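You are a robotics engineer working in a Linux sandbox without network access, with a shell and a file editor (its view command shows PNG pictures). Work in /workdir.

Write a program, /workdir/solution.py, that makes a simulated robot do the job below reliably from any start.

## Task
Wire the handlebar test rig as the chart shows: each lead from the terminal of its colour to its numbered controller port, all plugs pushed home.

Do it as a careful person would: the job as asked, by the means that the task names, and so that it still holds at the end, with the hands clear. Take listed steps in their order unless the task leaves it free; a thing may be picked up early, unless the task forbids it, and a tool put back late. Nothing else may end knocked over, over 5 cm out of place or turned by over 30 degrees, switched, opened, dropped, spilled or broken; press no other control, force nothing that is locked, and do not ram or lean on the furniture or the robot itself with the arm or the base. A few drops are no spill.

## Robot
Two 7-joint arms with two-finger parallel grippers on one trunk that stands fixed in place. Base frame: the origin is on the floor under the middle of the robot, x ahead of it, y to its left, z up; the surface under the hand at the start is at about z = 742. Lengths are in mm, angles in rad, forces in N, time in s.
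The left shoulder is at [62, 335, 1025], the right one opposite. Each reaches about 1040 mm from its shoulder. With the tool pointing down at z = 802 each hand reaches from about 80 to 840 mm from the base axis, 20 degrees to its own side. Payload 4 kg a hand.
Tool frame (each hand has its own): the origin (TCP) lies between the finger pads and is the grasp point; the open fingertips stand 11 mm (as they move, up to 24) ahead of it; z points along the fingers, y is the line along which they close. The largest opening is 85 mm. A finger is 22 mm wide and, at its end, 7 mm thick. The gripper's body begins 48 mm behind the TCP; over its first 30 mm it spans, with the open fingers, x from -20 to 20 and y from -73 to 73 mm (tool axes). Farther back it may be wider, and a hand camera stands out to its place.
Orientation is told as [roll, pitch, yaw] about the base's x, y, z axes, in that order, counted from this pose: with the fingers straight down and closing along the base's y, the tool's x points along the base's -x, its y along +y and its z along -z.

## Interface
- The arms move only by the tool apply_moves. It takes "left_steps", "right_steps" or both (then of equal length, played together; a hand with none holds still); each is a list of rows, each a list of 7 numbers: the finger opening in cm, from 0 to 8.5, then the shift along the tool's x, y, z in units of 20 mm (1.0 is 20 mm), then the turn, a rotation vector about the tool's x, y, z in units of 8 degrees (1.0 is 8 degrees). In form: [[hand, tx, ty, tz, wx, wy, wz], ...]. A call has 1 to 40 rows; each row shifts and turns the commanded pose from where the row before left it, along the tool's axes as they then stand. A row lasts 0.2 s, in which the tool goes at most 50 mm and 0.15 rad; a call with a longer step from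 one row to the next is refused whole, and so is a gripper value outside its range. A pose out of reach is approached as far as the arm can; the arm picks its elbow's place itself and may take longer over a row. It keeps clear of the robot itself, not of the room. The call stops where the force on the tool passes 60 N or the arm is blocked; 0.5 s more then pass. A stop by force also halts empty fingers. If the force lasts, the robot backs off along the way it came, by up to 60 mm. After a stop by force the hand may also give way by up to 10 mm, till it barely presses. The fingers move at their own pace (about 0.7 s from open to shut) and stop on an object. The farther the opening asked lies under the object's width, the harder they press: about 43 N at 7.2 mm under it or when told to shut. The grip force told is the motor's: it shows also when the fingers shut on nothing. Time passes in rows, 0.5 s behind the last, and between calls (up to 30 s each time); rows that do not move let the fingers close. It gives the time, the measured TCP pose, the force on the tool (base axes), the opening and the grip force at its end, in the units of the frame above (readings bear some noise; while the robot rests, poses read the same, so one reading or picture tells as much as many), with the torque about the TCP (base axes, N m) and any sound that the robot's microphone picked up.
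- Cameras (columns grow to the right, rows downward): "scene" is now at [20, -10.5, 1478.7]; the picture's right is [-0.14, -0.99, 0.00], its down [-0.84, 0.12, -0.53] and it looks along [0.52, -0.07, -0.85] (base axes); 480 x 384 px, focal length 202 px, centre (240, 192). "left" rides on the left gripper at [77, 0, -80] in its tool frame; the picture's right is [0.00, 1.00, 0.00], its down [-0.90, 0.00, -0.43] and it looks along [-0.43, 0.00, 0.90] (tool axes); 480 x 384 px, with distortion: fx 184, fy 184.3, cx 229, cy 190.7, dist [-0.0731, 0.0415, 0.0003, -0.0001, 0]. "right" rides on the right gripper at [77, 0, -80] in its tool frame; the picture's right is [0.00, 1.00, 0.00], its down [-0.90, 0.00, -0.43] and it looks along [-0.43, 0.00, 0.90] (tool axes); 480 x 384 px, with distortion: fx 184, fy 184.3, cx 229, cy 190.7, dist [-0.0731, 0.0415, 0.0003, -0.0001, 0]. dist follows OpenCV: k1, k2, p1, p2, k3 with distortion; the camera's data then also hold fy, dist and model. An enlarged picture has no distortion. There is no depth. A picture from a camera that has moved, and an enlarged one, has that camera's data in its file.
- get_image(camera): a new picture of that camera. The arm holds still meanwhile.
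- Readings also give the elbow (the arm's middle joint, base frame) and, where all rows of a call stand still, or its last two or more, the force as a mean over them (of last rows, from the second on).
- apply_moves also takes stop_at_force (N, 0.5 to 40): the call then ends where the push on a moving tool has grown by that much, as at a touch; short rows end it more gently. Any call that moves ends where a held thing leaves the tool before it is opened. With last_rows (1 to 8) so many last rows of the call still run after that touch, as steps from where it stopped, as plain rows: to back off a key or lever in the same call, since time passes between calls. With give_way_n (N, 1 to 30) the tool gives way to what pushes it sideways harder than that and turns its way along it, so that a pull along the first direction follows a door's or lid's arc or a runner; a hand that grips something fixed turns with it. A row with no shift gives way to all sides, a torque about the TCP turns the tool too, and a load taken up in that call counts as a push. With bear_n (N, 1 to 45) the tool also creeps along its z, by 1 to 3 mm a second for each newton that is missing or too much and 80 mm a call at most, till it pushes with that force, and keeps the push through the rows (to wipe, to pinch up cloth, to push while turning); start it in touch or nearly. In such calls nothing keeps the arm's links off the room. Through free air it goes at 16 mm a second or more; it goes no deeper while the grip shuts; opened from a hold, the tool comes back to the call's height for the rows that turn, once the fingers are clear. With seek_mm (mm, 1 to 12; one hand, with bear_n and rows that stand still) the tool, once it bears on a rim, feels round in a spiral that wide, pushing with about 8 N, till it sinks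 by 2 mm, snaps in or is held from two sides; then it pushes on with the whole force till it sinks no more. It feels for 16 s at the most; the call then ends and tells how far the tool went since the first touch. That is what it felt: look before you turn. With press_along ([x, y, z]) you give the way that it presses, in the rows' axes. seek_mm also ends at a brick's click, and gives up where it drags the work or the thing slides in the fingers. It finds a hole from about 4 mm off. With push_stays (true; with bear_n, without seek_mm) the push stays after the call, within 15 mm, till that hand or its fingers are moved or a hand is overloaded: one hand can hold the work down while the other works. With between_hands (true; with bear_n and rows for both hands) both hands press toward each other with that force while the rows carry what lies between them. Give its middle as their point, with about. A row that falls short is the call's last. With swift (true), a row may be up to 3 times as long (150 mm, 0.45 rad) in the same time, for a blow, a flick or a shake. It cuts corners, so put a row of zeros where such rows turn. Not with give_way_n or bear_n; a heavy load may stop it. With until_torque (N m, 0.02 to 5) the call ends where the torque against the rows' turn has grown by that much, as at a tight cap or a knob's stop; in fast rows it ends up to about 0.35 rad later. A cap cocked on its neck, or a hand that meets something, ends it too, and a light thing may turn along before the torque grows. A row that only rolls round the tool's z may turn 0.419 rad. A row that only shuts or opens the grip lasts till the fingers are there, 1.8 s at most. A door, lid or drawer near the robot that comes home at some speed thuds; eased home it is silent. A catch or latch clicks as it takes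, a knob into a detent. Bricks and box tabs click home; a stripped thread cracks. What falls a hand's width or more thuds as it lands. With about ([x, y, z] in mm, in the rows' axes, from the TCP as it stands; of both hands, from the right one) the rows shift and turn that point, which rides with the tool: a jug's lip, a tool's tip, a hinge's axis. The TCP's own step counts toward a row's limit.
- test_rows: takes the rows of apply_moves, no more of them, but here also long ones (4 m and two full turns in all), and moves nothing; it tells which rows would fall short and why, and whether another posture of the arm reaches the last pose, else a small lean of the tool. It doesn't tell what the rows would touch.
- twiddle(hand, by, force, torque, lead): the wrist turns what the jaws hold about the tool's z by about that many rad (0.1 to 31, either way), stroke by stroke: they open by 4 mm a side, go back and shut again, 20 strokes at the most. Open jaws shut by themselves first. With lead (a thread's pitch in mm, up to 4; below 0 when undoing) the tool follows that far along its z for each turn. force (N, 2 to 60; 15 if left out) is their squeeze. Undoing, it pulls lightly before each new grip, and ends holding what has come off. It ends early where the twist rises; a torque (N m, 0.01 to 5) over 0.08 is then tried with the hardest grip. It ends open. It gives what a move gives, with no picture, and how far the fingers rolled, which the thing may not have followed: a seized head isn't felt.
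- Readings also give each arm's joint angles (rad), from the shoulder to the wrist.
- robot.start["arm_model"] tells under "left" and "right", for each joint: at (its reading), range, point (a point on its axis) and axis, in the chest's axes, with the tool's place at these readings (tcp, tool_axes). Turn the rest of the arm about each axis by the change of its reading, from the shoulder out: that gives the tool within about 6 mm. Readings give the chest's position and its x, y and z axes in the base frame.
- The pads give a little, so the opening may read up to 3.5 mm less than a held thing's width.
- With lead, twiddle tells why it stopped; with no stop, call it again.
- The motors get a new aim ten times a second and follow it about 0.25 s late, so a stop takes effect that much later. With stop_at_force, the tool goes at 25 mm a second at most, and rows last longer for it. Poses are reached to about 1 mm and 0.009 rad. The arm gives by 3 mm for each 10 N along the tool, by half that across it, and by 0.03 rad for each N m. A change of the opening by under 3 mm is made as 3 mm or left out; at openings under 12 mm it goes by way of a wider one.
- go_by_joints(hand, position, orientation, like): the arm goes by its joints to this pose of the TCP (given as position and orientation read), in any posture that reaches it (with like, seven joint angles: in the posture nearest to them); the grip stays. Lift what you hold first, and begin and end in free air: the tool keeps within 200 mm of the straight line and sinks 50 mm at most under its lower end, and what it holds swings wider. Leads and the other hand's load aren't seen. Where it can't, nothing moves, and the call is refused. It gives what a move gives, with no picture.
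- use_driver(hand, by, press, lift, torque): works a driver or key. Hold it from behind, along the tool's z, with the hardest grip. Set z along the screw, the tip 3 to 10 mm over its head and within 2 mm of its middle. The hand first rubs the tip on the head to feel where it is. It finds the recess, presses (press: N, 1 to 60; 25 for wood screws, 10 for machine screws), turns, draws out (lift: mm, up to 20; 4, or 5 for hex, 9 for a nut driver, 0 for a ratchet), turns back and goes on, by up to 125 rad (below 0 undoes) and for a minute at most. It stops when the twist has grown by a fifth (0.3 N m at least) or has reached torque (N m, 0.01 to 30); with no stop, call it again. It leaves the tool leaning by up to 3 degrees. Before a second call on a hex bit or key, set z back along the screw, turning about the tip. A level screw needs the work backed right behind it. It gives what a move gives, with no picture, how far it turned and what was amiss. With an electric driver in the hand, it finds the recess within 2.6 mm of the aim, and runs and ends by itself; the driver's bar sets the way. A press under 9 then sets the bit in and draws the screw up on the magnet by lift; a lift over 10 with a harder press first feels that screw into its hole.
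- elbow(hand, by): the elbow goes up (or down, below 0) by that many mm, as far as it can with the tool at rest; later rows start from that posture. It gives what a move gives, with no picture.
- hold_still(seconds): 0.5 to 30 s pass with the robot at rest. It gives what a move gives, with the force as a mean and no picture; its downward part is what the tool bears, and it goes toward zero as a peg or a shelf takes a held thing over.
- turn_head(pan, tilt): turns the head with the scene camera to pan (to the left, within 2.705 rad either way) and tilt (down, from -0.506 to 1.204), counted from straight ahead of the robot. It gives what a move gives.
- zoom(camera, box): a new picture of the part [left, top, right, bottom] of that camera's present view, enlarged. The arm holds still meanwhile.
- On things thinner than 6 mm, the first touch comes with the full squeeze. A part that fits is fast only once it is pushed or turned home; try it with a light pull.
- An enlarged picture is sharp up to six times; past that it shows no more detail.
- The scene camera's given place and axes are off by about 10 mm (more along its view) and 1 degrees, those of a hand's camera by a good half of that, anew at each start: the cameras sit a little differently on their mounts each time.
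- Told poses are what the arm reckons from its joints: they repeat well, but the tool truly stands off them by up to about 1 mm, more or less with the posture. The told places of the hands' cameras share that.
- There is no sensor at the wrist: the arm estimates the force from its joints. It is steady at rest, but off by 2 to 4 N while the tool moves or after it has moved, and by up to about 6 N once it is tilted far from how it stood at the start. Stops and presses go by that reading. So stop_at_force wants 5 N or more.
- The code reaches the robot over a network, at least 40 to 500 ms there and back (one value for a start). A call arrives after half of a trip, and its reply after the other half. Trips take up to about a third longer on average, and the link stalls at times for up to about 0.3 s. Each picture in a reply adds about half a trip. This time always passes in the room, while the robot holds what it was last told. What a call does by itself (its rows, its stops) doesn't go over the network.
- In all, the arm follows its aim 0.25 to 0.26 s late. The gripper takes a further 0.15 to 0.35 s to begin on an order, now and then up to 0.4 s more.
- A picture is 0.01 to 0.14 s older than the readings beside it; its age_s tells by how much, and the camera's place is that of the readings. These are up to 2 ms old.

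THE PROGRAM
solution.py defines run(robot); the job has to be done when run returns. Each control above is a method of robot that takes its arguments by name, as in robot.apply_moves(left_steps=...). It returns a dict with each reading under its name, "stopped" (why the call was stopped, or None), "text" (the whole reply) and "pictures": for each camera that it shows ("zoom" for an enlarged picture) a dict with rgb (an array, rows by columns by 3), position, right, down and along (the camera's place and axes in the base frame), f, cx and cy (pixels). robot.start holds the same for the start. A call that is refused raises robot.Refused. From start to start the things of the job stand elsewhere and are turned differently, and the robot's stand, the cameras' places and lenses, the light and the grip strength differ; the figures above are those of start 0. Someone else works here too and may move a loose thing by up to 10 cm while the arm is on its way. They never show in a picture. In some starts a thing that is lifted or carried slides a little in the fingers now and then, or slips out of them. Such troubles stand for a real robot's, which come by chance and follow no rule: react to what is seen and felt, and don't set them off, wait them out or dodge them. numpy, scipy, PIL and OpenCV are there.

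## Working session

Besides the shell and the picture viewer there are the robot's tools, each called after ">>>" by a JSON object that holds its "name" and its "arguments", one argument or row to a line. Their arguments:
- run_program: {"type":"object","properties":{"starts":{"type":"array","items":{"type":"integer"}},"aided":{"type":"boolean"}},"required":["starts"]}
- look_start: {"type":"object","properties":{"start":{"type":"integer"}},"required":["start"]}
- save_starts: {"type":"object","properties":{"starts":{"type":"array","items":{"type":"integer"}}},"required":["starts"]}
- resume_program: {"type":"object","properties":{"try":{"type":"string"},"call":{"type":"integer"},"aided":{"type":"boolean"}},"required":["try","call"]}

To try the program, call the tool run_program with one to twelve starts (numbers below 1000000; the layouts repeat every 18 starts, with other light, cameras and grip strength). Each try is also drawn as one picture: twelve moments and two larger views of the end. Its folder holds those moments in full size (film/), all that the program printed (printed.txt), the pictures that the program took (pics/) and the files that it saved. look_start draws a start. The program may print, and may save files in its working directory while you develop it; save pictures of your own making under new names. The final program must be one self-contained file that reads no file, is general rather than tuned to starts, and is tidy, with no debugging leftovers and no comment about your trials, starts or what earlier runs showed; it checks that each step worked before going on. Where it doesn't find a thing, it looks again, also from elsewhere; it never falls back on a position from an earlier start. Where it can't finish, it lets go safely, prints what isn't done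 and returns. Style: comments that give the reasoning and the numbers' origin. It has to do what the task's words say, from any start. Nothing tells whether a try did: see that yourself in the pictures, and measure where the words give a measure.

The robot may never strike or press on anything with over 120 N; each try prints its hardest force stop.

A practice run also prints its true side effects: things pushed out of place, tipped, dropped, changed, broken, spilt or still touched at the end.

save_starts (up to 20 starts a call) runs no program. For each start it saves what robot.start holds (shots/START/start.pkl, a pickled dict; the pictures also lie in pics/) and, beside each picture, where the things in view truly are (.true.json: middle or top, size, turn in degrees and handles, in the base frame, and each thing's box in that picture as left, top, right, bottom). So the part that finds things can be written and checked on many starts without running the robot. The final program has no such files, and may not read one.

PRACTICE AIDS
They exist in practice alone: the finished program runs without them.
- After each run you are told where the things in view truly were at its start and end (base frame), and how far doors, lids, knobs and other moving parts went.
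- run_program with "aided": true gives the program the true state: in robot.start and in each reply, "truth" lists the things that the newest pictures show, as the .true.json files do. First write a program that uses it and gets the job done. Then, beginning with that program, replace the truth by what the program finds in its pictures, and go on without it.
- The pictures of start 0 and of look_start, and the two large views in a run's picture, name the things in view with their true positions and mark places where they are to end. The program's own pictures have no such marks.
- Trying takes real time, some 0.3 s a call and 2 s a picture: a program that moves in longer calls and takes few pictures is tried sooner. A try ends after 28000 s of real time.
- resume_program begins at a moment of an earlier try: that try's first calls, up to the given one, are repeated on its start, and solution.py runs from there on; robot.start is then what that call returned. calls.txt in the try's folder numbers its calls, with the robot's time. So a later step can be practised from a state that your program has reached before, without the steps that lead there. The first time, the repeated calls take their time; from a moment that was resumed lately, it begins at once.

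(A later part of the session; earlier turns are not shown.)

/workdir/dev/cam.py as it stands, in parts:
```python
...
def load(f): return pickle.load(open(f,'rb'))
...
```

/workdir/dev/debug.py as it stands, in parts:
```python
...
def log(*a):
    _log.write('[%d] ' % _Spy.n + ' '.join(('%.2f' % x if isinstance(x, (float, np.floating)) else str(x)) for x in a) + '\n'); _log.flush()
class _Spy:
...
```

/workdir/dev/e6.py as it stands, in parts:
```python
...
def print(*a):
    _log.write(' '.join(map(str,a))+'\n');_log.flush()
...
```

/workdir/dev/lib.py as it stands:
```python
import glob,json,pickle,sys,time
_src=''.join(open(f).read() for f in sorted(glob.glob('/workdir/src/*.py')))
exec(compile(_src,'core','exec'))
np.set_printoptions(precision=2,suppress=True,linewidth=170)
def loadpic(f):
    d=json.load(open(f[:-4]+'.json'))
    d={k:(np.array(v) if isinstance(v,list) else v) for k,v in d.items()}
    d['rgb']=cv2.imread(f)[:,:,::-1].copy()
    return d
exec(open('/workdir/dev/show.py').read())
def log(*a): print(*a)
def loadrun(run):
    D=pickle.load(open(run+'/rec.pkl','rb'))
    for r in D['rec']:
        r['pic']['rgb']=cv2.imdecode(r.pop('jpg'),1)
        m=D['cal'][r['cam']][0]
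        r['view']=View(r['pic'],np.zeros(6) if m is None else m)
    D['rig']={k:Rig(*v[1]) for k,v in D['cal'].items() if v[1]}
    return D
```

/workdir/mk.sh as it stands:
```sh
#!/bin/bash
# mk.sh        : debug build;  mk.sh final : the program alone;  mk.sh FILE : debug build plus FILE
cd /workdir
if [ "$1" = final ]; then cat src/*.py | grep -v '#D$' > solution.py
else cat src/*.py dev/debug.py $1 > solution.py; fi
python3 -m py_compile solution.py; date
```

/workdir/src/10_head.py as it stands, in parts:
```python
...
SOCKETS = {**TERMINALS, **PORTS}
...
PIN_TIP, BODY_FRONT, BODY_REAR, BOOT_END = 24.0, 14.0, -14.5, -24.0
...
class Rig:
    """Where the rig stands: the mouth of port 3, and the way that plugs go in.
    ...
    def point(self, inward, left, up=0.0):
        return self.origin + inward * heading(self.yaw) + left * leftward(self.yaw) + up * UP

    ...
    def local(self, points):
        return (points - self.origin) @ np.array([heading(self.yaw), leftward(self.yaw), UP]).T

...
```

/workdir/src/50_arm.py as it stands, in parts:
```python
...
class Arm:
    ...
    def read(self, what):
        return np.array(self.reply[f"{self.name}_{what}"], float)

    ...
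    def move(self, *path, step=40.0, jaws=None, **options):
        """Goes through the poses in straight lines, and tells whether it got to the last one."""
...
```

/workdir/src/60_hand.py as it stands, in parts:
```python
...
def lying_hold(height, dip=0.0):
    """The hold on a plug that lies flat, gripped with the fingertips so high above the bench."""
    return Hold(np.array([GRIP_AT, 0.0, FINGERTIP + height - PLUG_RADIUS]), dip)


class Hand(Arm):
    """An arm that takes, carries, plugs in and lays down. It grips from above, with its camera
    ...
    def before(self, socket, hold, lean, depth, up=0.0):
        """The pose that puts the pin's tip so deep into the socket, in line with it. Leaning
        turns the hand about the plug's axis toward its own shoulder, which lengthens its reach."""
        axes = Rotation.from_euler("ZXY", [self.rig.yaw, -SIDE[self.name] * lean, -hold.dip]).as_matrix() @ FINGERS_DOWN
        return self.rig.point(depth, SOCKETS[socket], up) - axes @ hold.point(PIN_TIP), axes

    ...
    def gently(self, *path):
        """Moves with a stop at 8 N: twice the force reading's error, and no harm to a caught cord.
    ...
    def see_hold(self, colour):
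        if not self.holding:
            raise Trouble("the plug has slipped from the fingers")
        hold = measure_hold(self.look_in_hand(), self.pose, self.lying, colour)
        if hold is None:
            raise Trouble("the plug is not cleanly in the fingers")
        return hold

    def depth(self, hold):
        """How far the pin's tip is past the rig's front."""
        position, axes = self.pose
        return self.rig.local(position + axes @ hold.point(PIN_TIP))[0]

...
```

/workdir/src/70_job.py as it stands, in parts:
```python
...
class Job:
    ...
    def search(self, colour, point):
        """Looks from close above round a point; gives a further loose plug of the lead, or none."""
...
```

View /workdir/v/a.png

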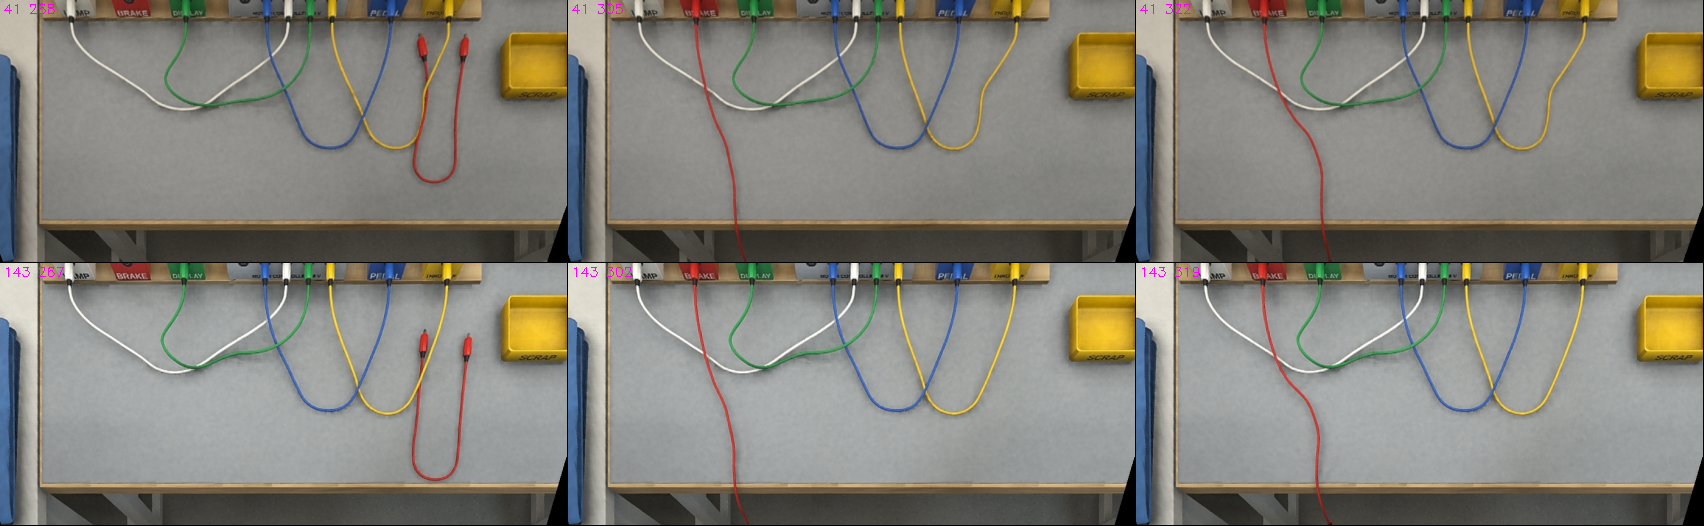

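```bash
cd /workdir && cat dev/raw.py; sed -n 154,175p runs/023_start41/log.txt | cut -c1-160; python3 - <<'E'
import re,glob
import numpy as np
for f in sorted(glob.glob('/workdir/runs/023_*/log.txt')):
    L=open(f).read().split('\n'); spot=None
    for i,l in enumerate(L):
        if '=== connect' in l: cur=l.split()[3:]
        if 'spot' in l: spot=(cur,[float(x) for x in re.findall(r'-?\d+\.',l)[:2]])
        if 'loose' in l and spot:
            d=eval(l.split('loose ',1)[1]); p=d.get(spot[0][0])
            if p is not None and len(p)<2: print(f.split('/')[-2][4:],spot[0],spot[1],p and (p[0][:3], int(p[0][0]-spot[1][0]), int(p[0][1]-spot[1][1])))
            spot=None
E
```

```text
# raw pictures of a run between two call numbers: raw.py RUN lo hi [RUN lo hi ...]
exec(open('dev/lib.py').read())
A=sys.argv[1:]; items=[]
for run,lo,hi in zip(A[::3],A[1::3],A[2::3]):
    D=loadrun(run); rig=D['rig']['scene']; R=[r for r in D['rec'] if int(lo)<=r['n']<=int(hi)]
    for r in R:
        items.append(('%s %d %s'%(run.split('start')[1],r['n'],r['who'][2]),r['pic']['rgb']))
sheet('v/a.png',items,4,0.85 if len(items)>8 else 1.0)
[268] loose {'red': [(-48, -292, -7, 0.86), (-47, -223, 9, 0.89)]}
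[268] === connect red red right 20.00
[268]   spot [-270.  -80.  -36.]
[268]   out [array([-125.  , -291.71,  458.  ])]
[270] take right [ -48.78 -292.43] -6.21 1.00
[275]   grip 1.59 12.1
[276]   hold [-0.61  0.    1.14] -0.61 miss 0.25 foreign 0.00 own 1.00
[289]   hold [-0.26  0.    0.6 ] -0.26 miss 0.09 foreign 0.00 own 1.00
[291]   push 5 1.22 5.40 None
[292]   push 10 2.91 11.89 None
[293]   push 15 4.38 17.39 None
[294]   push 20 6.10 23.29 None
[295]   push 25 6.39 26.59 None
[296]   push 30 9.95 26.89 snap
[297]   push 35 10.69 28.19 None
[301] SHORT approached as far as the arm can: row 4 (row 4: joint 4 at its end (1 is at the shoulder); short by 30.0 mm and 0.0 rad)
[305]   seat 3 -0.50 1.00 0.86 1.00 1.00
[305]   seat white -1.00 0.00 0.97 1.00 1.00
[305]   seat red 1.50 0.00 0.54 1.00 1.00
[305]   seat 4 -0.50 -1.00 0.65 1.00 1.00
[305]   seat green -0.50 1.00 0.60 1.00 1.00
[305]   seat blue 0.50 1.00 0.61 1.00 1.00
start140 ['white', 'white', 'left', '0.00'] [-240.0, 0.0] ((-241, 66, -75), -1, 66)
start140 ['blue', 'blue', 'right', '0.00'] [-220.0, 180.0] ((-233, 118, 72), -13, -62)
start140 ['red', 'red', 'right', '35.00'] [-270.0, -40.0] ((-285, -26, -123), -15, 14)
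start140 ['red', 'red', 'right', '35.00'] [-160.0, -60.0] ((-217, -65, -94), -57, -5)
start142 ['blue', 'blue', 'right', '0.00'] [-240.0, 100.0] ((-242, 45, 69), -2, -55)
start142 ['green', '4', 'left', '0.00'] [-220.0, 340.0] ((-262, 311, 89), -42, -29)
start142 ['red', 'red', 'right', '35.00'] [-270.0, -50.0] ((-295, -65, -105), -25, -15)
start143 ['blue', 'blue', 'right', '0.00'] [-220.0, 120.0] ((-230, 43, 72), -10, -77)
start143 ['green', '4', 'left', '0.00'] [-220.0, 360.0] ((-265, 321, 97), -45, -39)
start143 ['red', 'red', 'right', '35.00'] [-270.0, -70.0] []
start144 ['white', 'white', 'right', '20.00'] [-210.0, 30.0] ((-242, 14, -87), -32, -16)
start144 ['blue', 'blue', 'right', '0.00'] [-220.0, 120.0] ((-243, 67, 75), -23, -53)
start144 ['green', '4', 'right', '0.00'] [-220.0, 300.0] ((-224, 234, 73), -4, -66)
start144 ['red', 'red', 'right', '20.00'] [-160.0, -60.0] ((-218, -70, -80), -58, -10)
start145 ['green', '4', 'right', '0.00'] [-250.0, 280.0] ((-246, 232, 65), 4, -48)
start145 ['blue', 'blue', 'left', '35.00'] [-220.0, 180.0] ((-253, 172, 100), -33, -8)
start145 ['red', 'red', 'left', '0.00'] [-260.0, -70.0] ((-270, -24, -85), -10, 46)
start146 ['white', 'white', 'left', '0.00'] [-230.0, 40.0] ((-248, 100, -95), -18, 60)
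start146 ['green', '4', 'left', '20.00'] [-220.0, 280.0] ((-263, 272, 89), -43, -8)
start146 ['red', 'red', 'right', '35.00'] [-270.0, -90.0] ((-310, -85, -109), -40, 5)
start147 ['white', 'white', 'left', '0.00'] [-230.0, 20.0] ((-225, 46, -57), 5, 26)
start147 ['blue', 'blue', 'right', '0.00'] [-230.0, 170.0] ((-249, 102, 76), -19, -68)
start147 ['green', '4', 'right', '0.00'] [-220.0, 320.0] ((-216, 277, 79), 4, -43)
start147 ['red', 'red', 'right', '20.00'] [-260.0, -20.0] ((-306, -30, -97), -46, -10)
start148 ['blue', 'blue', 'right', '0.00'] [-250.0, 110.0] ((-265, 50, 69), -15, -60)
start148 ['red', 'red', 'right', '20.00'] [-270.0, -70.0] ((-303, -73, -111), -33, -3)
start149 ['blue', 'blue', 'right', '0.00'] [-240.0, 190.0] ((-242, 133, 77), -2, -57)
start149 ['green', '4', 'left', '20.00'] [-220.0, 320.0] ((-269, 300, 91), -49, -20)
start149 ['red', 'red', 'right', '35.00'] [-250.0, -100.0] ((-304, -91, -111), -54, 9)
start150 ['blue', 'blue', 'right', '0.00'] [-230.0, 160.0] ((-198, 108, 69), 32, -52)
start150 ['green', '4', 'left', '0.00'] [-210.0, 300.0] ((-274, 266, 88), -64, -34)
start150 ['red', 'red', 'left', '0.00'] [-270.0, -50.0] ((-294, 13, -80), -24, 63)
start151 ['blue', 'blue', 'right', '0.00'] [-220.0, 180.0] ((-225, 125, 75), -5, -55)
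start151 ['red', 'red', 'right', '20.00'] [-250.0, -80.0] ((-287, -83, -108), -37, -3)
start41 ['blue', 'blue', 'right', '0.00'] [-240.0, 190.0] ((-240, 133, 76), 0, -57)
start41 ['green', '4', 'left', '20.00'] [-230.0, 280.0] ((-277, 277, 93), -47, -3)
start41 ['red', 'red', 'right', '20.00'] [-270.0, -80.0] []
```

```bash
cd /workdir && python3 - <<'E'
import re,glob
for f in sorted(glob.glob('/workdir/runs/02[13]_*/log.txt')):
    L=open(f).read().split('\n'); out=[]; cur=None; P=[]
    def flush():
        if P: out.append('%s%s%s%s:%d%s'%(cur[0][0],cur[1][0] if cur[1].isdigit() else 'T',cur[2][0].upper(),cur[3][:-3].replace('0','',1) if cur[3]=='0.00' else cur[3][:-3],max(p[2] for p in P),'' if any('snap' in p[3] for p in P) else '!'))
        P.clear()
    for l in L:
        if '=== connect' in l: flush(); cur=l.split()[3:]
        if '  push' in l: t=l.split(); P.append((float(t[2]),float(t[3]),float(t[4]),t[5]))
    flush(); print(f.split('/')[-2],' '.join(out))
E
sed -n '/=== connect red red/,/INSPECT/p' runs/023_start140/log.txt | head -40 | cut -c1-200;  sed -n '/=== connect red red/,/loose/p' runs/023_start142/log.txt | head -24 | cut -c1-200
```

```text
021_start118 yTR:27 y5R:26 wTL:28 w3R:26 bTR:26 b2L:24 g4R:23 gTL:32 rTR20:25 r1R:25
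021_start140 yTR:30 y5R:27 g4R:20 gTL:25 wTL:27 w3R:26 bTR:23 b2R:31 rTL:25 r1R:33
021_start142 yTR:26 y5R:26 wTL:21 w3R:17 bTR:26 b2L:29 g4L:19 gTL:26 rTL:17 r1R:27
021_start143 yTR:18 y5R:24 wTL:20 w3L:28 bTR:25 b2L:25 g4L:23 gTL:33 rTL:24 r1L:26
021_start144 yTR:27 y5R:29 wTL:17 w3R:19 bTR:32 b2R:28 g4R:18 gTL:28 rTL:28 r1R:16
021_start145 yTR:19 y5R:17 wTL:26 w3L20:17 g4R:20 gTL:28 bTL35:23 b2L:23 rTL:21 r1L:23
021_start146 yTR:22 y5R:28 wTL:22 w3R:25 bTR:16 b2L:25 g4R:26 gTL:34 rTR20:28 r1R:28
021_start147 yTR:18 y5R:20 wTL:18 w3R:27 bTR:20 b2R:25 g4R:26 gTL:27 rTL:25 r1R:19
021_start41 yTR:27 y5R:26 wTL:25 w3R:25 bTR:23 b2L:23 g4R:31 gTL:30 rTL:20 r1R:29
021_start47 yTR:28 y5R:30 g4R:28 gTL:32 wTL:25 w3R:29 bTR:29 b2L:25 rTR35:29 r1R:21
021_start48 yTR:27 y5R:24 wTL:19 w3R:27 bTR:19 b2R:22 g4R:17 gTL20:24 rTR20:14 r1R:19
021_start51 yTR:21 y5R:26 wTL:18 w3R:24 bTR:27 b2R:26 g4R:26 gTL:34 rTL:18 r1R:30
023_start140 yTR:31 y5R:29 g4R:23 gTL:28 wTL:30 w3R:28 bTR:17 b2R:28 rTR35:31! rTR35:24 r1R:11! r1R:31
023_start142 yTR:25 y5R:27 wTL:26 w3R:18 bTR:22 b2L:22 g4L:24 gTL:14 rTR35:30! r1R:29
023_start143 yTR:16 y5R:23 wTL:28 w3L:26 bTR:22 b2L:24 g4L:32 gTL:27 rTR35:23 r1R:23
023_start144 yTR:30 y5R:28 wTR20:21 w3R:19 bTR:32 b2R:28 g4R:33 gTL:26 rTR20:24 r1R:18
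023_start145 yTR:26 y5R:17 wTL:28 w3L20:18 g4R:28 gTL:21 bTL35:19 b2L:18 rTL:22 r1L:25
023_start146 yTR:18 y5R:27 wTL:19 w3R:36 bTR:17 b2L:23 g4L20:27 gTL:32 rTR35:23 r1R:27
023_start147 yTR:27 y5R:17 wTL:30 w3R:24 bTR:18 b2R:24 g4R:28 gTL:20 rTR20:22 r1R:18
023_start148 yTR:27 y5R:25 wTL:27 w3R:17 bTR:28 b2R:24 g4R:19 gTL:32 rTR20:17 r1R:27
023_start149 yTR:28 y5R:26 wTL:26 w3R:26 bTR:29 b2L:33 g4L20:27 gTL:27 rTR35:23 r1R:21
023_start150 yTR:26 y5R:22 wTL:26 w3L:24 bTR:18 b2L:24 g4L:24 gTL:26 rTL:29 r1L:24
023_start151 yTR:26 y5R:19 wTL:20 w3R:26 bTR:32 b2L:26 g4R:16 gTL:30 rTR20:23 r1R:26
023_start41 yTR:28 y5R:26 wTL:18 w3R:29 bTR:21 b2L:28 g4L20:25 gTL:25 rTR20:28
[266] === connect red red right 35.00
[266]   spot [-270.  -40.  -36.]
[266]   out [array([-125.  , -172.49,  458.  ])]
[268] take right [-119.3  -172.39] -21.02 1.00
[273]   grip 1.16 12.0
[274]   hold [-0.63  0.    1.8 ] -0.59 miss 0.31 foreign 0.00 own 1.00
[287]   hold [0.24 0.   0.28] -0.14 miss 0.63 foreign 0.00 own 1.00
[289]   push 5 1.89 5.70 None
[290]   push 10 3.99 10.90 None
[291]   push 15 4.84 16.80 None
[292]   push 20 6.02 22.30 None
[293]   push 25 6.55 27.30 None
[294]   push 30 6.66 29.40 None
[295]   push 35 6.60 30.50 None
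[296]   push 40 6.63 31.70 None
[297] STOP stopped in row 2 (right hand): the arm was blocked; the commanded pose is now the measured one
[297]   push 45 6.83 4.40 None
[298]   hold [ 1.04  0.   -1.4 ] -10.70 miss 0.07 foreign 0.00 own 1.00
[300]   seek 7.09 None None
[301]   hold [ 1.01  0.   -1.47] -10.81 miss 0.11 foreign 0.00 own 1.00
[303]   hold [0.44 0.   0.27] 14.78 miss 1.53 foreign 0.00 own 1.00
[305]   push 5 -1.32 21.00 None
[306]   hold [0.38 0.   0.59] 14.77 miss 1.94 foreign 0.00 own 1.00
[308]   seek 61.73 None None
[309]   hold [-0.3   0.    1.15] 14.26 miss 1.16 foreign 0.00 own 1.00
[316]   seat 3 -0.50 0.00 0.69 1.00 1.00
[316]   seat white -0.50 0.00 0.93 1.00 1.00
[316]   seat 4 0.50 1.00 0.54 1.00 1.00
[316]   seat green 0.50 0.00 0.53 1.00 1.00
[316]   seat blue 0.00 0.00 0.54 1.00 1.00
[316]   seat 2 0.50 -1.00 0.55 1.00 1.00
[316]   seat yellow 0.50 0.00 0.58 1.00 0.97
[316]   seat 5 0.50 0.00 0.55 1.00 0.97
[320] INSPECT red None
[344] === connect red red right 35.00
[344]   spot [-160.  -60.  -36.]
[344]   out [array([-125.  , -145.95,  458.  ])]
[346] take right [-286.95 -148.03] -121.79 1.00
[346]   brush [3.16 5.1 ] 0.46
[356]   grip 1.16 12.0
[272] === connect red red right 35.00
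[272]   spot [-270.  -50.  -36.]
[272]   out [array([-125.  , -190.07,  458.  ])]
[274] take right [ -58.69 -189.96] -17.19 1.00
[279]   grip 2.79 12.0
[280]   hold [-0.75  0.    1.47] -0.54 miss 0.29 foreign 0.00 own 1.00
[293]   hold [-0.42  0.    1.13] -0.90 miss 1.47 foreign 0.00 own 1.00
[295]   push 5 1.93 7.59 None
[296]   push 10 3.71 10.78 None
[297]   push 15 4.89 14.87 None
[298]   push 20 5.25 20.15 None
[299]   push 25 5.56 25.36 None
[300]   push 30 5.58 27.86 None
[301]   push 35 5.90 29.57 None
[302]   push 40 6.03 30.78 None
[303] STOP stopped in row 2 (right hand): the arm was blocked; the commanded pose is now the measured one
[303]   push 45 5.97 2.89 None
[304]   hold [ 1.07  0.   -1.73] -14.21 miss 0.26 foreign 0.00 own 1.00
[306] STOP stopped in row 2 (right hand): it sank and bears again, or is held from two sides; the commanded pose is now the measured one
[306]   seek 9.23 snap stopped in row 2 (right hand): it sank and bears again, or is held from two sides; the commanded pose is now the measured one
[310] SHORT approached as far as the arm can: row 4 (row 4: joint 4 at its end (1 is at the shoulder); short by 22.0 mm and 0.0 rad)
[313]   seat 3 -0.50 1.00 0.81 1.00 1.00
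[313]   seat white -0.50 0.00 0.97 1.00 1.00
[313]   seat red 0.00 2.00 0.54 1.00 1.00
```

```bash
cd /workdir && python3 - <<'E'
import re,glob,collections
C=collections.Counter()
for f in sorted(glob.glob('/workdir/runs/0[12][0-9]_*/log.txt')):
    if f.split('/')[-2]<'015': continue
    L=open(f).read().split('\n'); P=[]; hold=None; cur=None
    for l in L+['']:
        if '=== connect' in l: cur=l.split()[3:]
        if '  push' in l: t=l.split(); P.append((float(t[2]),float(t[3]),float(t[4]),t[5]))
        else:
            if P:
                s=[p[0] for p in P if 'snap' in p[3]]
                C[int(s[0]) if s else None]+=1
                if not s or s[0]>=35 or abs(hold)>8: print(f.split('/')[-2],cur,hold,' '.join('%.1f/%d%s'%(p[1],p[2],'*' if 'snap' in p[3] else '') for p in P), '|', l[:70])
                P=[]
            m=re.search(r'hold \[.*\] (\S+) miss',l)
            if m: hold=float(m[1])
print(sorted(C.items(),key=str))
E
```

```text
015_start118 ['white', '3', 'right', '0.00'] -11.08 3.4/4 4.7/11 6.7/17 11.1/20* 11.1/30 | [160]   seat 3 -2.50 0.00 0.91 1.00 1.00
015_start118 ['red', '1', 'right', '0.00'] 10.02 2.9/4 4.5/9 5.5/16 10.3/16* 10.4/26 | [210]   seat 3 -2.00 -1.00 0.91 1.00 1.00
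015_start4 ['red', '1', 'right', '0.00'] 9.09 3.0/5 5.1/9 6.3/15 11.4/17* 11.4/27 | [275]   seat 3 -1.00 1.00 0.74 1.00 1.00
015_start41 ['red', '1', 'right', '0.00'] 8.74 1.6/5 2.7/11 4.8/18 8.8/18* 9.6/26 | [177]   seat 3 -0.50 1.00 0.89 1.00 1.00
015_start42 ['blue', 'blue', 'right', '0.00'] 0.89 -2.8/15 | [100]   hold [0.36 0.   0.54] -5.07 miss 0.77 foreign 0.00 own 1.00
015_start43 ['green', 'green', 'left', '0.00'] -1.23 2.7/4 4.2/11 5.3/18 6.9/24 7.0/32 6.9/33 7.1/34 7.2/36 7.4/38 | [146]   hold [-1.36  0.    0.07] -3.89 miss 0.09 foreign 0.00 own 1.00
015_start43 ['green', 'green', 'left', '0.00'] -1.1 2.2/5 3.9/11 5.1/17 6.5/24 6.8/31 6.6/34 6.7/36 7.0/38 7.2/39 | [183]   hold [-0.59  0.    0.1 ] -3.39 miss 0.18 foreign 0.00 own 1.00
015_start43 ['green', 'green', 'left', '0.00'] -10.76 3.7/7 4.5/14 6.2/21 7.2/29 10.5/31* 10.6/33 | [201]   seat 3 1.50 1.00 0.82 1.00 1.00
015_start43 ['red', '1', 'right', '0.00'] 8.47 2.5/3 3.7/10 5.6/16 10.4/18* 10.4/26 | [251]   seat 3 2.00 1.00 0.80 1.00 1.00
015_start48 ['red', '1', 'right', '0.00'] -9.58 3.5/4 6.8/7 9.3/17* 9.3/31 | [432] SHORT approached as far as the arm can: row 2 (row 2: joint 4 at
019_start36 ['blue', '2', 'left', '20.00'] 1.02 8.9/5 9.1/16 9.2/25 10.4/31 11.8/34 | [373]   hold [-1.23  0.   -1.1 ] -2.03 miss 2.87 foreign 0.00 own 1.00
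019_start36 ['blue', '2', 'left', '20.00'] -0.18 9.3/5 9.4/15 9.4/22 10.8/31 11.7/35 | [392]   hold [-1.23  0.   -1.17] -2.58 miss 1.29 foreign 0.00 own 1.00
019_start36 ['blue', '2', 'left', '20.00'] 1.4 8.7/5 8.7/16 8.7/24 10.1/32 11.2/33 | [411]   hold [-1.28  0.   -0.89] -2.29 miss 2.31 foreign 0.00 own 1.00
019_start43 ['green', 'green', 'left', '0.00'] -0.77 2.3/5 4.1/12 5.5/18 6.4/24 6.9/32 7.0/36 7.9/37 12.6/37* 12.5/40 | [259]   seat 3 -0.50 1.00 0.83 1.00 1.00
020_start118 ['red', '1', 'right', '0.00'] 13.73 1.6/5 3.4/10 4.4/17 9.5/18* 9.5/26 | [352]   seat 3 -1.00 0.00 0.79 1.00 1.00
020_start41 ['green', '4', 'right', '0.00'] 0.29 2.2/6 3.8/12 5.0/20 6.4/26 8.0/31 9.9/33 10.2/36 11.9/37 | [461]   hold [ 6.36  0.   -2.69] -9.48 miss 0.24 foreign 0.00 own 1.00
020_start41 ['green', '4', 'right', '0.00'] -4.09 7.5/6 7.8/14 9.4/22 10.3/28 11.6/32 | [482]   hold [ 2.7   0.   -0.29] -6.99 miss 0.39 foreign 0.00 own 1.00
021_start142 ['red', '1', 'right', '0.00'] 12.55 1.8/7 3.8/12 4.5/17 9.5/20* 9.7/27 | [400]   seat 3 -0.50 1.00 0.82 1.00 1.00
021_start146 ['red', 'red', 'right', '20.00'] -0.12 1.3/3 1.4/12 1.8/19 1.6/26 1.7/27 1.8/27 1.8/28 | [316] STOP stopped in row 2 (right hand): the arm was blocked; the com
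021_start146 ['red', 'red', 'right', '20.00'] -0.12 1.9/0 | [317] STOP stopped in row 14 (right hand): the arm was blocked; the co
021_start146 ['red', 'red', 'right', '20.00'] -0.12 2.0/1 | [318]   hold [ 1.9   0.   -0.19] -1.08 miss 0.01 foreign 0.00 own 1.00
023_start140 ['red', 'red', 'right', '35.00'] -0.14 1.9/5 4.0/10 4.8/16 6.0/22 6.5/27 6.7/29 6.6/30 6.6/31 | [297] STOP stopped in row 2 (right hand): the arm was blocked; the com
023_start140 ['red', 'red', 'right', '35.00'] -0.14 6.8/4 | [298]   hold [ 1.04  0.   -1.4 ] -10.70 miss 0.07 foreign 0.00 own 1.0
023_start140 ['red', 'red', 'right', '35.00'] 14.78 -1.3/21 | [306]   hold [0.38 0.   0.59] 14.77 miss 1.94 foreign 0.00 own 1.00
023_start140 ['red', '1', 'right', '0.00'] -11.26 2.5/6 3.6/10 | [407] SHORT  approached as far as the arm can: row 1 (row 1: joint 4 a
023_start140 ['red', '1', 'right', '0.00'] -11.26 3.8/11 | [408]   hold [ 2.09  0.   -1.05] -11.54 miss 0.17 foreign 0.00 own 1.0
023_start142 ['red', 'red', 'right', '35.00'] -0.9 1.9/7 3.7/10 4.9/14 5.2/20 5.6/25 5.6/27 5.9/29 6.0/30 | [303] STOP stopped in row 2 (right hand): the arm was blocked; the com
023_start142 ['red', 'red', 'right', '35.00'] -0.9 6.0/2 | [304]   hold [ 1.07  0.   -1.73] -14.21 miss 0.26 foreign 0.00 own 1.0
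023_start146 ['white', '3', 'right', '0.00'] 4.31 2.3/3 4.0/9 5.4/15 6.3/21 6.8/27 7.5/32 7.9/34 9.3/35 11.3/36 | [153]   hold [-4.39  0.   -6.98] -8.07 miss 0.63 foreign 0.00 own 1.00
[(10, 1), (15, 142), (20, 278), (25, 49), (30, 5), (40, 1), (None, 19)]
```

```bash
cd /workdir && ls runs/023_start140 runs/019_start43; sed -n 286,300p runs/023_start140/calls.txt | cut -c1-300; grep -n "green green" -A22 runs/019_start43/log.txt | cut -c1-120 | head -30; cat dev/x_post.py | head -30
```

```text
runs/019_start43:
calls.txt
film
film.png
log.txt
pics
printed.txt
rec.pkl
solution.py

runs/023_start140:
calls.txt
film
film.png
log.txt
pics
printed.txt
rec.pkl
solution.py
286 609.2 s apply_moves
287 611.9 s apply_moves
288 614.1 s apply_moves
289 615.0 s apply_moves
290 616.6 s apply_moves
291 616.8 s zoom
292 620.5 s apply_moves
293 625.7 s apply_moves
294 625.9 s get_image
295 639.9 s apply_moves
296 640.2 s get_image
297 649.0 s apply_moves
298 649.2 s get_image
299 662.1 s apply_moves
300 662.3 s get_image
111:[228] === connect green green left 0.00
112-[230] take left [-156.93  317.85] 73.79 1.00
113-[235]   grip 1.11 12.0
114-[236]   hold [-0.12  0.    1.19] -0.25 miss 0.10 foreign 0.00 own 1.00
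115-[236]   back out
116-[242]   hold [-0.61  0.    1.28] -0.77 miss 0.11 foreign 0.00 own 1.00
117-[244]   push 5 2.32 5.30 None
118-[245]   push 10 4.14 12.10 None
119-[246]   push 15 5.49 18.50 None
120-[247]   push 20 6.43 24.50 None
121-[248]   push 25 6.89 32.39 None
122-[249]   push 30 6.98 36.30 None
123-[250]   push 35 7.89 37.70 None
124-[251]   push 40 12.57 37.80 snap
125-[252]   push 45 12.53 40.30 None
126-[259]   seat 3 -0.50 1.00 0.83 1.00 1.00
127-[259]   seat white -1.00 0.00 0.94 1.00 1.00
128-[259]   seat 1 -0.50 -1.00 0.64 1.00 1.00
129-[259]   seat red -0.50 -1.00 0.51 1.00 1.00
130-[259]   seat 4 -0.50 1.00 0.62 1.00 1.00
131-[259]   seat green 0.00 -1.00 0.56 1.00 1.00
132-[259] loose {'blue': [(-259, 174, 1, 0.92), (-149, 363, 9, 0.95)], 'yellow': [(-65, -131, -6, 0.88), (-62, -60, -3, 
133-[259] order ['white', 'red', 'green', 'yellow', 'blue']

def run(robot):
    import numpy as np
    t=[x for x in robot.start['truth'] if 'plug' in x['name']] if False else None
    hands={n:Hand(robot,n) for n in SIDE}
    for h in hands.values(): h.park()
    out=open('post.txt','w')
    for face,p3 in ((637,-160),(637,-10),(687,40),(687,-160)):
        rig=Rig(np.array([face-0.0,p3,784.0+130]),0.0)      # all 130 mm higher would alter the postures, so only the low poses are raised
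        rig=Rig(np.array([face-0.0,p3,784.0]),0.0)
        for h in hands.values(): h.rig=rig
        for name,(i,l,y),sock,spot,on in (('right',(-100,-270,0),'red',(-275,-80),1),('left',(-130,-180,0),'red',(-270,-50),1),('right',(-90,150,20),'blue',(-235,145),-1),
                ('left',(-85,280,-20),4,(-235,280),-1),('right',(-120,190,20),4,(-220,215),-1),('right',(-63,-25,-10),'white',(-235,50),1),('left',(-90,50,20),'white',(-235,50),1)):
            h=hands[name]; plug=Plug('red',rig.point(i,l,-36),np.radians(y)); sp=rig.point(*spot,-36)
            lean=next((a for a in LEANS if h.can_grip(plug,then=h.reach_for(sock,a))),None)
            if lean is None or not 350<apart(sp,h.shoulder)<715: print(face,p3,name,sock,'n/a',lean,round(apart(sp,h.shoulder)),file=out,flush=True); continue
            way=h.way_out(plug,sp,on*leftward(0.0)); ok=h.can_grip(plug,then=way+h.reach_for(sock,lean))
            h.move(h.over(plug,HOVER),h.over(plug,CARRY),jaws=0.0)
            js=[]
            for pose in way+[h.before(sock,h.lying,lean,-130,40)]:
                a=h.move(pose,step=20.0); j=h.read('joint angles'); js.append(('' if a else 'SHORT')+'%.1f,%.1f,%.1f,%.1f'%(j[0],j[1],j[4],j[5]))
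            print(face,p3,name,sock,ok,' | '.join(js),file=out,flush=True)
            h.park()
```

```bash
cd /workdir && cat > dev/cn.py <<'E'
# my call number -> calls.txt number: cn.py RUN n
import sys
run,n=sys.argv[1],int(sys.argv[2]); k=0
for l in open(run+'/calls.txt'):
    if 'test_rows' not in l: k+=1
    if k==n: print(l.strip()); break
E
python3 dev/cn.py runs/023_start140 287; python3 dev/cn.py runs/019_start43 242; head -3 runs/023_start140/calls.txt
python3 - <<'E'
import pickle,numpy as np
for r in ('023_start140','019_start43'):
    D=pickle.load(open('/workdir/runs/%s/rec.pkl'%r,'rb')); print(r,{k:(np.round(v[0],5).tolist(),np.round(v[1][0],3).tolist(),float(v[1][1])) for k,v in D['cal'].items() if k in('left','right')})
E
```

```text
304 678.7 s zoom
259 484.1 s zoom
1 1.9 s apply_moves
2 4.1 s apply_moves
3 4.4 s get_image
023_start140 {'left': ([2.40523, -1.06746, 1.64132, 0.00537, 0.00337, -0.00791], [688.117, -110.547, 784.003], -0.00037103761946320285), 'right': ([0.3355, -3.91962, -1.41831, 0.00979, -0.00244, -0.00585], [687.335, -110.731, 784.044], -0.0001136019484751095)}
019_start43 {'left': ([2.28946, 6.76359, 2.94136, 0.00286, 0.00349, 0.00098], [636.909, -61.66, 784.191], 0.0007188781591444052), 'right': ([0.83824, -6.04316, 1.71968, 0.00025, 0.01574, 0.00291], [637.079, -61.737, 783.404], -0.0019178286215763298)}
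```

```bash
cd /workdir && cat > dev/x_push.py <<'E'

def run(robot):
    MODE = 'base'
    p = robot.start['right_position']
    if p[0] > 560:
        name, sock, lean, col = 'right', 'red', np.radians(35), 'red'
        cal = ([0.3355, -3.91962, -1.41831, 0.00979, -0.00244, -0.00585], [687.335, -110.731, 784.044], -0.0001136)
    else:
        name, sock, lean, col = 'left', 'green', 0.0, 'green'
        cal = ([2.28946, 6.76359, 2.94136, 0.00286, 0.00349, 0.00098], [636.909, -61.66, 784.191], 0.00071888)
    robot = _Spy(robot)
    robot.start = robot.get_image(camera=name)
    h = Hand(robot, name); h.jaws = 0.0; h.mount = np.array(cal[0]); h.rig = Rig(np.array(cal[1]), cal[2]); h.lying = lying_hold(1.15)
    hold = h.see_hold(col)
    h.gently(h.before(sock, hold, lean, -12))
    f0 = h.read('wrist_force')
    twist = np.zeros(3); side = np.zeros(3)
    for aim in np.arange(5, 46, 5):
        pos, axes = h.before(sock, hold, lean, aim)
        tip = pos + axes @ hold.point(PIN_TIP)
        ax2 = Rotation.from_rotvec(twist).as_matrix() @ axes
        ok = h.move((tip + side - ax2 @ hold.point(PIN_TIP), ax2), step=3.0)
        P, A = h.pose
        err = Rotation.from_matrix(A @ axes.T).as_rotvec()
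        F = h.read('wrist_force')
        print(aim, 'tip', h.rig.local(P + A @ hold.point(PIN_TIP)) - [0, SOCKETS[sock], 0], 'err', np.degrees(err), 'F', F, 'T', h.read('ft_torque'), h.reply.get('heard'), 'side', side)
        if MODE in ('turn', 'both'): twist -= err
        if MODE in ('force', 'both'): side += 0.3 * (F - f0) * [0, 1, 1]
        if h.snapped or not ok: break
    print('f0', f0, h.read('joint angles'))
    hold = h.see_hold(col); print(hold, h.depth(hold))
E
./mk.sh dev/x_push.py
```

```text
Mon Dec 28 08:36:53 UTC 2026
```

>>> {"name": "resume_program", "arguments": {
  "try": "023_start140",
  "call": 304
}}

```text
start 140: the program crashed; ended at 679 s after 1 calls; force stops 0; side effects: brake lead a is still touched; picture: runs/024_start140/film.png
truly, at the start (base frame, mm): white rig lead middle [516.0, -32.0, 745.0]; white lead plug middle [647.0, -4.0, 748.0], turned -94.0 degrees; white lead plug middle [642.0, -76.0, 748.0], turned -94.0 degrees; red rig lead middle [434.0, -273.0, 745.0]; red lead plug middle [567.0, -283.0, 748.0], turned -110.0 degrees; red lead plug middle [543.0, -351.0, 748.0], turned -110.0 degrees; green rig lead middle [442.0, 145.0, 745.0]; green lead plug middle [550.0, 224.0, 748.0], turned -69.0 degrees; green lead plug middle [575.0, 156.0, 748.0], turned -70.0 degrees; blue rig lead middle [410.0, 11.0, 745.0]; blue lead plug middle [543.0, 16.0, 748.0], turned -103.0 degrees; blue lead plug middle [527.0, -54.0, 748.0], turned -104.0 degrees; yellow rig lead middle [441.0, -142.0, 745.0]; yellow lead plug middle [574.0, -131.0, 748.0], turned -101.0 degrees; yellow lead plug middle [561.0, -202.0, 748.0], turned -101.0 degrees; folded blue t-shirt middle [456.0, 464.0, 769.0],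 turned -89.0 degrees
truly, at the end (base frame, mm): white rig lead middle [583.0, 60.0, 767.0]; white lead plug middle [673.0, 229.0, 784.0], turned -89.0 degrees; white lead plug middle [673.0, -111.0, 784.0], turned -91.0 degrees; red rig lead middle [460.0, 42.0, 751.0]; red lead plug middle [641.0, 139.0, 783.0], turned -90.0 degrees; red lead plug middle [376.0, -161.0, 748.0], turned 171.0 degrees; green rig lead middle [554.0, -44.0, 760.0]; green lead plug middle [673.0, 49.0, 784.0], turned -90.0 degrees; green lead plug middle [673.0, -145.0, 784.0], turned -90.0 degrees; blue rig lead middle [553.0, -173.0, 763.0]; blue lead plug middle [673.0, -77.0, 784.0], turned -90.0 degrees; blue lead plug middle [673.0, -271.0, 784.0], turned -90.0 degrees; yellow rig lead middle [552.0, -274.0, 762.0]; yellow lead plug middle [673.0, -179.0, 784.0], turned -90.0 degrees; yellow lead plug middle [673.0, -361.0, 784.0], turned -90.0 degrees; folded blue t-shirt middle [456.0, 464.0, 769.0], turned -89.0 degrees
Traceback (most recent call last):
  File "solution.py", line 1554, in run
    h = Hand(robot, name); h.jaws = 0.0; h.mount = np.array(cal[0]); h.rig = Rig(np.array(cal[1]), cal[2]); h.lying = lying_hold(1.15)
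  File "solution.py", line 825, in __init__
    super().__init__(robot, name)
    ~~~~~~~~~~~~~~~~^^^^^^^^^^^^^
  File "solution.py", line 598, in __init__
    self.aim = self.pose        # rows count from the commanded pose, not from the measured one
               ^^^^^^^^^
  File "solution.py", line 609, in pose
    return self.read("position"), Rotation.from_euler("xyz", self.read("orientation")).as_matrix() @ FINGERS_DOWN
           ~~~~~~~~~^^^^^^^^^^^^
  File "solution.py", line 605, in read
    return np.array(self.reply[f"{self.name}_{what}"], float)
                    ~~~~~~~~~~^^^^^^^^^^^^^^^^^^^^^^^
KeyError: 'right_position'
```

>>> {"name": "resume_program", "arguments": {
  "try": "019_start43",
  "call": 259
}}

```text
start 43: the program crashed; ended at 484 s after 1 calls; force stops 0; side effects: display lead a is still touched; picture: runs/025_start43/film.png
truly, at the start (base frame, mm): white rig lead middle [409.0, -9.0, 745.0]; white lead plug middle [542.0, -17.0, 748.0], turned -109.0 degrees; white lead plug middle [519.0, -85.0, 748.0], turned -109.0 degrees; red rig lead middle [445.0, -287.0, 745.0]; red lead plug middle [564.0, -228.0, 748.0], turned -79.0 degrees; red lead plug middle [578.0, -299.0, 748.0], turned -79.0 degrees; green rig lead middle [352.0, 214.0, 744.0]; green lead plug middle [478.0, 257.0, 748.0], turned -87.0 degrees; green lead plug middle [483.0, 185.0, 748.0], turned -87.0 degrees; blue rig lead middle [410.0, 121.0, 745.0]; blue lead plug middle [541.0, 143.0, 748.0], turned -96.0 degrees; blue lead plug middle [533.0, 71.0, 748.0], turned -96.0 degrees; yellow rig lead middle [444.0, -150.0, 745.0]; yellow lead plug middle [574.0, -121.0, 748.0], turned -93.0 degrees; yellow lead plug middle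 [570.0, -193.0, 748.0], turned -93.0 degrees
truly, at the end (base frame, mm): white rig lead middle [534.0, 109.0, 762.0]; white lead plug middle [623.0, 278.0, 784.0], turned -88.0 degrees; white lead plug middle [623.0, -61.0, 784.0], turned -91.0 degrees; red rig lead middle [512.0, 103.0, 764.0]; red lead plug middle [623.0, 189.0, 784.0], turned -89.0 degrees; red lead plug middle [623.0, 7.0, 784.0], turned -90.0 degrees; green rig lead middle [487.0, -4.0, 763.0]; green lead plug middle [590.0, 99.0, 784.0], turned -90.0 degrees; green lead plug middle [623.0, -95.0, 784.0], turned -90.0 degrees; blue rig lead middle [319.0, 226.0, 739.0]; blue lead plug middle [487.0, 302.0, 748.0], turned -82.0 degrees; blue lead plug middle [378.0, 113.0, 748.0], turned -88.0 degrees; yellow rig lead middle [444.0, -150.0, 745.0]; yellow lead plug middle [574.0, -121.0, 748.0], turned -93.0 degrees; yellow lead plug middle [571.0, -192.0, 748.0], turned -96.0 degrees; red knurled nut middle [532.0, -629.0, 859.0], turned -90.0 degrees
Traceback (most recent call last):
  File "solution.py", line 1554, in run
    h = Hand(robot, name); h.jaws = 0.0; h.mount = np.array(cal[0]); h.rig = Rig(np.array(cal[1]), cal[2]); h.lying = lying_hold(1.15)
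  File "solution.py", line 825, in __init__
    super().__init__(robot, name)
    ~~~~~~~~~~~~~~~~^^^^^^^^^^^^^
  File "solution.py", line 598, in __init__
    self.aim = self.pose        # rows count from the commanded pose, not from the measured one
               ^^^^^^^^^
  File "solution.py", line 609, in pose
    return self.read("position"), Rotation.from_euler("xyz", self.read("orientation")).as_matrix() @ FINGERS_DOWN
           ~~~~~~~~~^^^^^^^^^^^^
  File "solution.py", line 605, in read
    return np.array(self.reply[f"{self.name}_{what}"], float)
                    ~~~~~~~~~~^^^^^^^^^^^^^^^^^^^^^^^
KeyError: 'left_position'
```

```bash
cd /workdir && sed -i "s/robot.start = robot.get_image(camera=name)/robot.start = {**robot.start, **robot.get_image(camera=name)}/" dev/x_push.py && ./mk.sh dev/x_push.py
```

```text
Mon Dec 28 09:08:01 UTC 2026
```

>>> {"name": "resume_program", "arguments": {
  "try": "023_start140",
  "call": 304
}}

```text
start 140: the program ran to its end; ended at 688 s after 9 calls; force stops 0; side effects: brake lead a is still touched; picture: runs/026_start140/film.png
truly, at the start (base frame, mm): white rig lead middle [516.0, -32.0, 745.0]; white lead plug middle [647.0, -4.0, 748.0], turned -94.0 degrees; white lead plug middle [642.0, -76.0, 748.0], turned -94.0 degrees; red rig lead middle [434.0, -273.0, 745.0]; red lead plug middle [567.0, -283.0, 748.0], turned -110.0 degrees; red lead plug middle [543.0, -351.0, 748.0], turned -110.0 degrees; green rig lead middle [442.0, 145.0, 745.0]; green lead plug middle [550.0, 224.0, 748.0], turned -69.0 degrees; green lead plug middle [575.0, 156.0, 748.0], turned -70.0 degrees; blue rig lead middle [410.0, 11.0, 745.0]; blue lead plug middle [543.0, 16.0, 748.0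], turned -103.0 degrees; blue lead plug middle [527.0, -54.0, 748.0], turned -104.0 degrees; yellow rig lead middle [441.0, -142.0, 745.0]; yellow lead plug middle [574.0, -131.0, 748.0], turned -101.0 degrees; yellow lead plug middle [561.0, -202.0, 748.0], turned -101.0 degrees; folded blue t-shirt middle [456.0, 464.0, 769.0], turned -89.0 degrees
truly, at the end (base frame, mm): white rig lead middle [583.0, 60.0, 766.0]; white lead plug middle [673.0, 229.0, 784.0], turned -89.0 degrees; red rig lead middle [483.0, 38.0, 753.0]; red lead plug middle [673.0, 139.0, 784.0], turned -90.0 degrees; red lead plug middle [376.0, -159.0, 748.0], turned 164.0 degrees; green rig lead middle [554.0, -44.0, 760.0]; green lead plug middle [673.0, 49.0, 784.0], turned -90.0 degrees; blue rig lead middle [553.0, -173.0, 763.0]; blue lead plug middle [673.0, -77.0, 784.0], turned -90.0 degrees; yellow rig lead middle [552.0, -274.0, 762.0]; folded blue t-shirt middle [456.0, 464.0, 769.0], turned -89.0 degrees; folded blue t-shirt middle [473.0, 469.0, 749.0], turned -91.0 degrees; blue work t-shirt middle [812.0, 466.0, 781.0], its own corners (two of the hem, then the upper outer ends) [[677.0, 510.0, 742.0], [813.0, 485.0, 741.0], [727.0, 390.0, 743.0], [743.0, 545.0, 741.0]], the middle of its top edge [952.0, 458.0, 749.0], 13% lying open; black logger middle [378.0, 670.0, 749.0], turned -6.0 degrees; cable pack middle [498.0, 670.0, 749.0], turned 5.0 degrees; kit box lid flap middle [463.0, 773.0, 741.0], turned to 0.0 degrees (shut 90.0, open 0.0)
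truly, parts that move: kit box lid flap turns from 90 (shut) to 0 (open) degrees: 0 at the start, 0 to 0 on the way, 0 at the end
5 tip [ 2.01  0.4  -0.15] err [-0.39  0.49  0.05] F [-5.7 -1.6 -0.5] T [ 0.47  0.02 -0.24] None side [0. 0. 0.]
10 tip [ 4.1   0.38 -0.48] err [-0.51  0.72  0.28] F [-11.9  -6.    1.8] T [ 0.54 -0.02 -0.3 ] None side [0. 0. 0.]
15 tip [ 5.25  0.82 -0.55] err [-0.63  1.    0.62] F [-17.9  -7.9   2.5] T [ 0.45 -0.02 -0.38] None side [0. 0. 0.]
20 tip [ 6.21  1.13 -1.28] err [-0.81  1.4   0.74] F [-22.1  -9.3   2.4] T [ 0.25  0.16 -0.33] None side [0. 0. 0.]
25 tip [10.31  1.21 -1.53] err [-0.75  1.52  1.09] F [-24.4  -9.    3.7] T [ 0.11  0.09 -0.27] snap side [0. 0. 0.]
f0 [-1.2 -2.5 -1.4] [ 0.17  1.38 -1.03  0.73  0.51  1.01  2.56]
Hold(centre=array([-4.86,  0.  , 19.45]), dip=-0.056696972167962295) 10.074367863354137
```

>>> {"name": "resume_program", "arguments": {
  "try": "019_start43",
  "call": 259
}}

```text
start 43: the program ran to its end; ended at 494 s after 12 calls; force stops 0; side effects: display lead a is still touched; picture: runs/027_start43/film.png
truly, at the start (base frame, mm): white rig lead middle [409.0, -9.0, 745.0]; white lead plug middle [542.0, -17.0, 748.0], turned -109.0 degrees; white lead plug middle [519.0, -85.0, 748.0], turned -109.0 degrees; red rig lead middle [445.0, -287.0, 745.0]; red lead plug middle [564.0, -228.0, 748.0], turned -79.0 degrees; red lead plug middle [578.0, -299.0, 748.0], turned -79.0 degrees; green rig lead middle [352.0, 214.0, 744.0]; green lead plug middle [478.0, 257.0, 748.0], turned -87.0 degrees; green lead plug middle [483.0, 185.0, 748.0], turned -87.0 degrees; blue rig lead middle [410.0, 121.0, 745.0]; blue lead plug middle [541.0, 143.0, 748.0], turned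 -96.0 degrees; blue lead plug middle [533.0, 71.0, 748.0], turned -96.0 degrees; yellow rig lead middle [444.0, -150.0, 745.0]; yellow lead plug middle [574.0, -121.0, 748.0], turned -93.0 degrees; yellow lead plug middle [570.0, -193.0, 748.0], turned -93.0 degrees
truly, at the end (base frame, mm): white rig lead middle [534.0, 109.0, 762.0]; white lead plug middle [623.0, 278.0, 784.0], turned -88.0 degrees; white lead plug middle [623.0, -61.0, 784.0], turned -91.0 degrees; red rig lead middle [512.0, 103.0, 764.0]; red lead plug middle [623.0, 189.0, 784.0], turned -89.0 degrees; red lead plug middle [623.0, 7.0, 784.0], turned -90.0 degrees; green rig lead middle [503.0, 0.0, 763.0]; green lead plug middle [623.0, 99.0, 784.0], turned -91.0 degrees; green lead plug middle [623.0, -95.0, 784.0], turned -90.0 degrees; blue rig lead middle [319.0, 226.0, 739.0]; blue lead plug middle [487.0, 302.0, 748.0], turned -82.0 degrees; blue lead plug middle [378.0, 113.0, 748.0], turned -88.0 degrees; yellow rig lead middle [444.0, -150.0, 745.0]; yellow lead plug middle [574.0, -121.0, 748.0], turned -93.0 degrees; yellow lead plug middle [571.0, -192.0, 748.0], turned -96.0 degrees; red knurled nut middle [532.0, -629.0, 859.0], turned -90.0 degrees
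5 tip [ 2.81  0.37 -0.81] err [ 0.    0.08 -0.21] F [-4.8  3.3  3.5] T [-0.22 -0.03  0.15] None side [0. 0. 0.]
10 tip [ 4.53  0.35 -0.97] err [ 0.12  0.6  -0.33] F [-11.7   4.6   4.9] T [-0.26  0.06  0.17] None side [0. 0. 0.]
15 tip [ 5.8   0.61 -1.04] err [ 0.29  0.94 -0.33] F [-19.1   6.    8.7] T [-0.12  0.13  0.25] None side [0. 0. 0.]
20 tip [ 6.83  0.4  -1.57] err [ 0.41  1.4  -0.45] F [-24.6   7.    9.4] T [-0.11  0.27  0.32] None side [0. 0. 0.]
25 tip [ 7.16  0.36 -1.93] err [ 0.58  2.14 -0.46] F [-33.6   9.   10.2] T [-0.13  0.38  0.34] None side [0. 0. 0.]
30 tip [ 7.38  0.36 -2.16] err [ 0.81  2.6  -0.64] F [-35.6   6.8  11.6] T [-0.23  0.32  0.25] None side [0. 0. 0.]
35 tip [ 7.68  0.6  -2.84] err [ 1.11  3.4  -1.  ] F [-37.1   4.4  12. ] T [-0.27  0.45  0.15] None side [0. 0. 0.]
40 tip [12.73  0.39 -3.6 ] err [ 1.11  3.51 -1.01] F [-37.8   3.8  10.2] T [-0.18  0.27  0.13] snap side [0. 0. 0.]
f0 [-0.8  0.7  2.1] [ 0.1   1.11 -0.74  1.03  0.67  1.29  2.41]
Hold(centre=array([-2.84,  0.  , 18.88]), dip=-0.08668711938227804) 10.72207116733875
```

```bash
cd /workdir && sed -i "s/MODE = 'base'/MODE = 'force'/" dev/x_push.py && ./mk.sh dev/x_push.py
```

```text
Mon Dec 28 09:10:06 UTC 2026
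```

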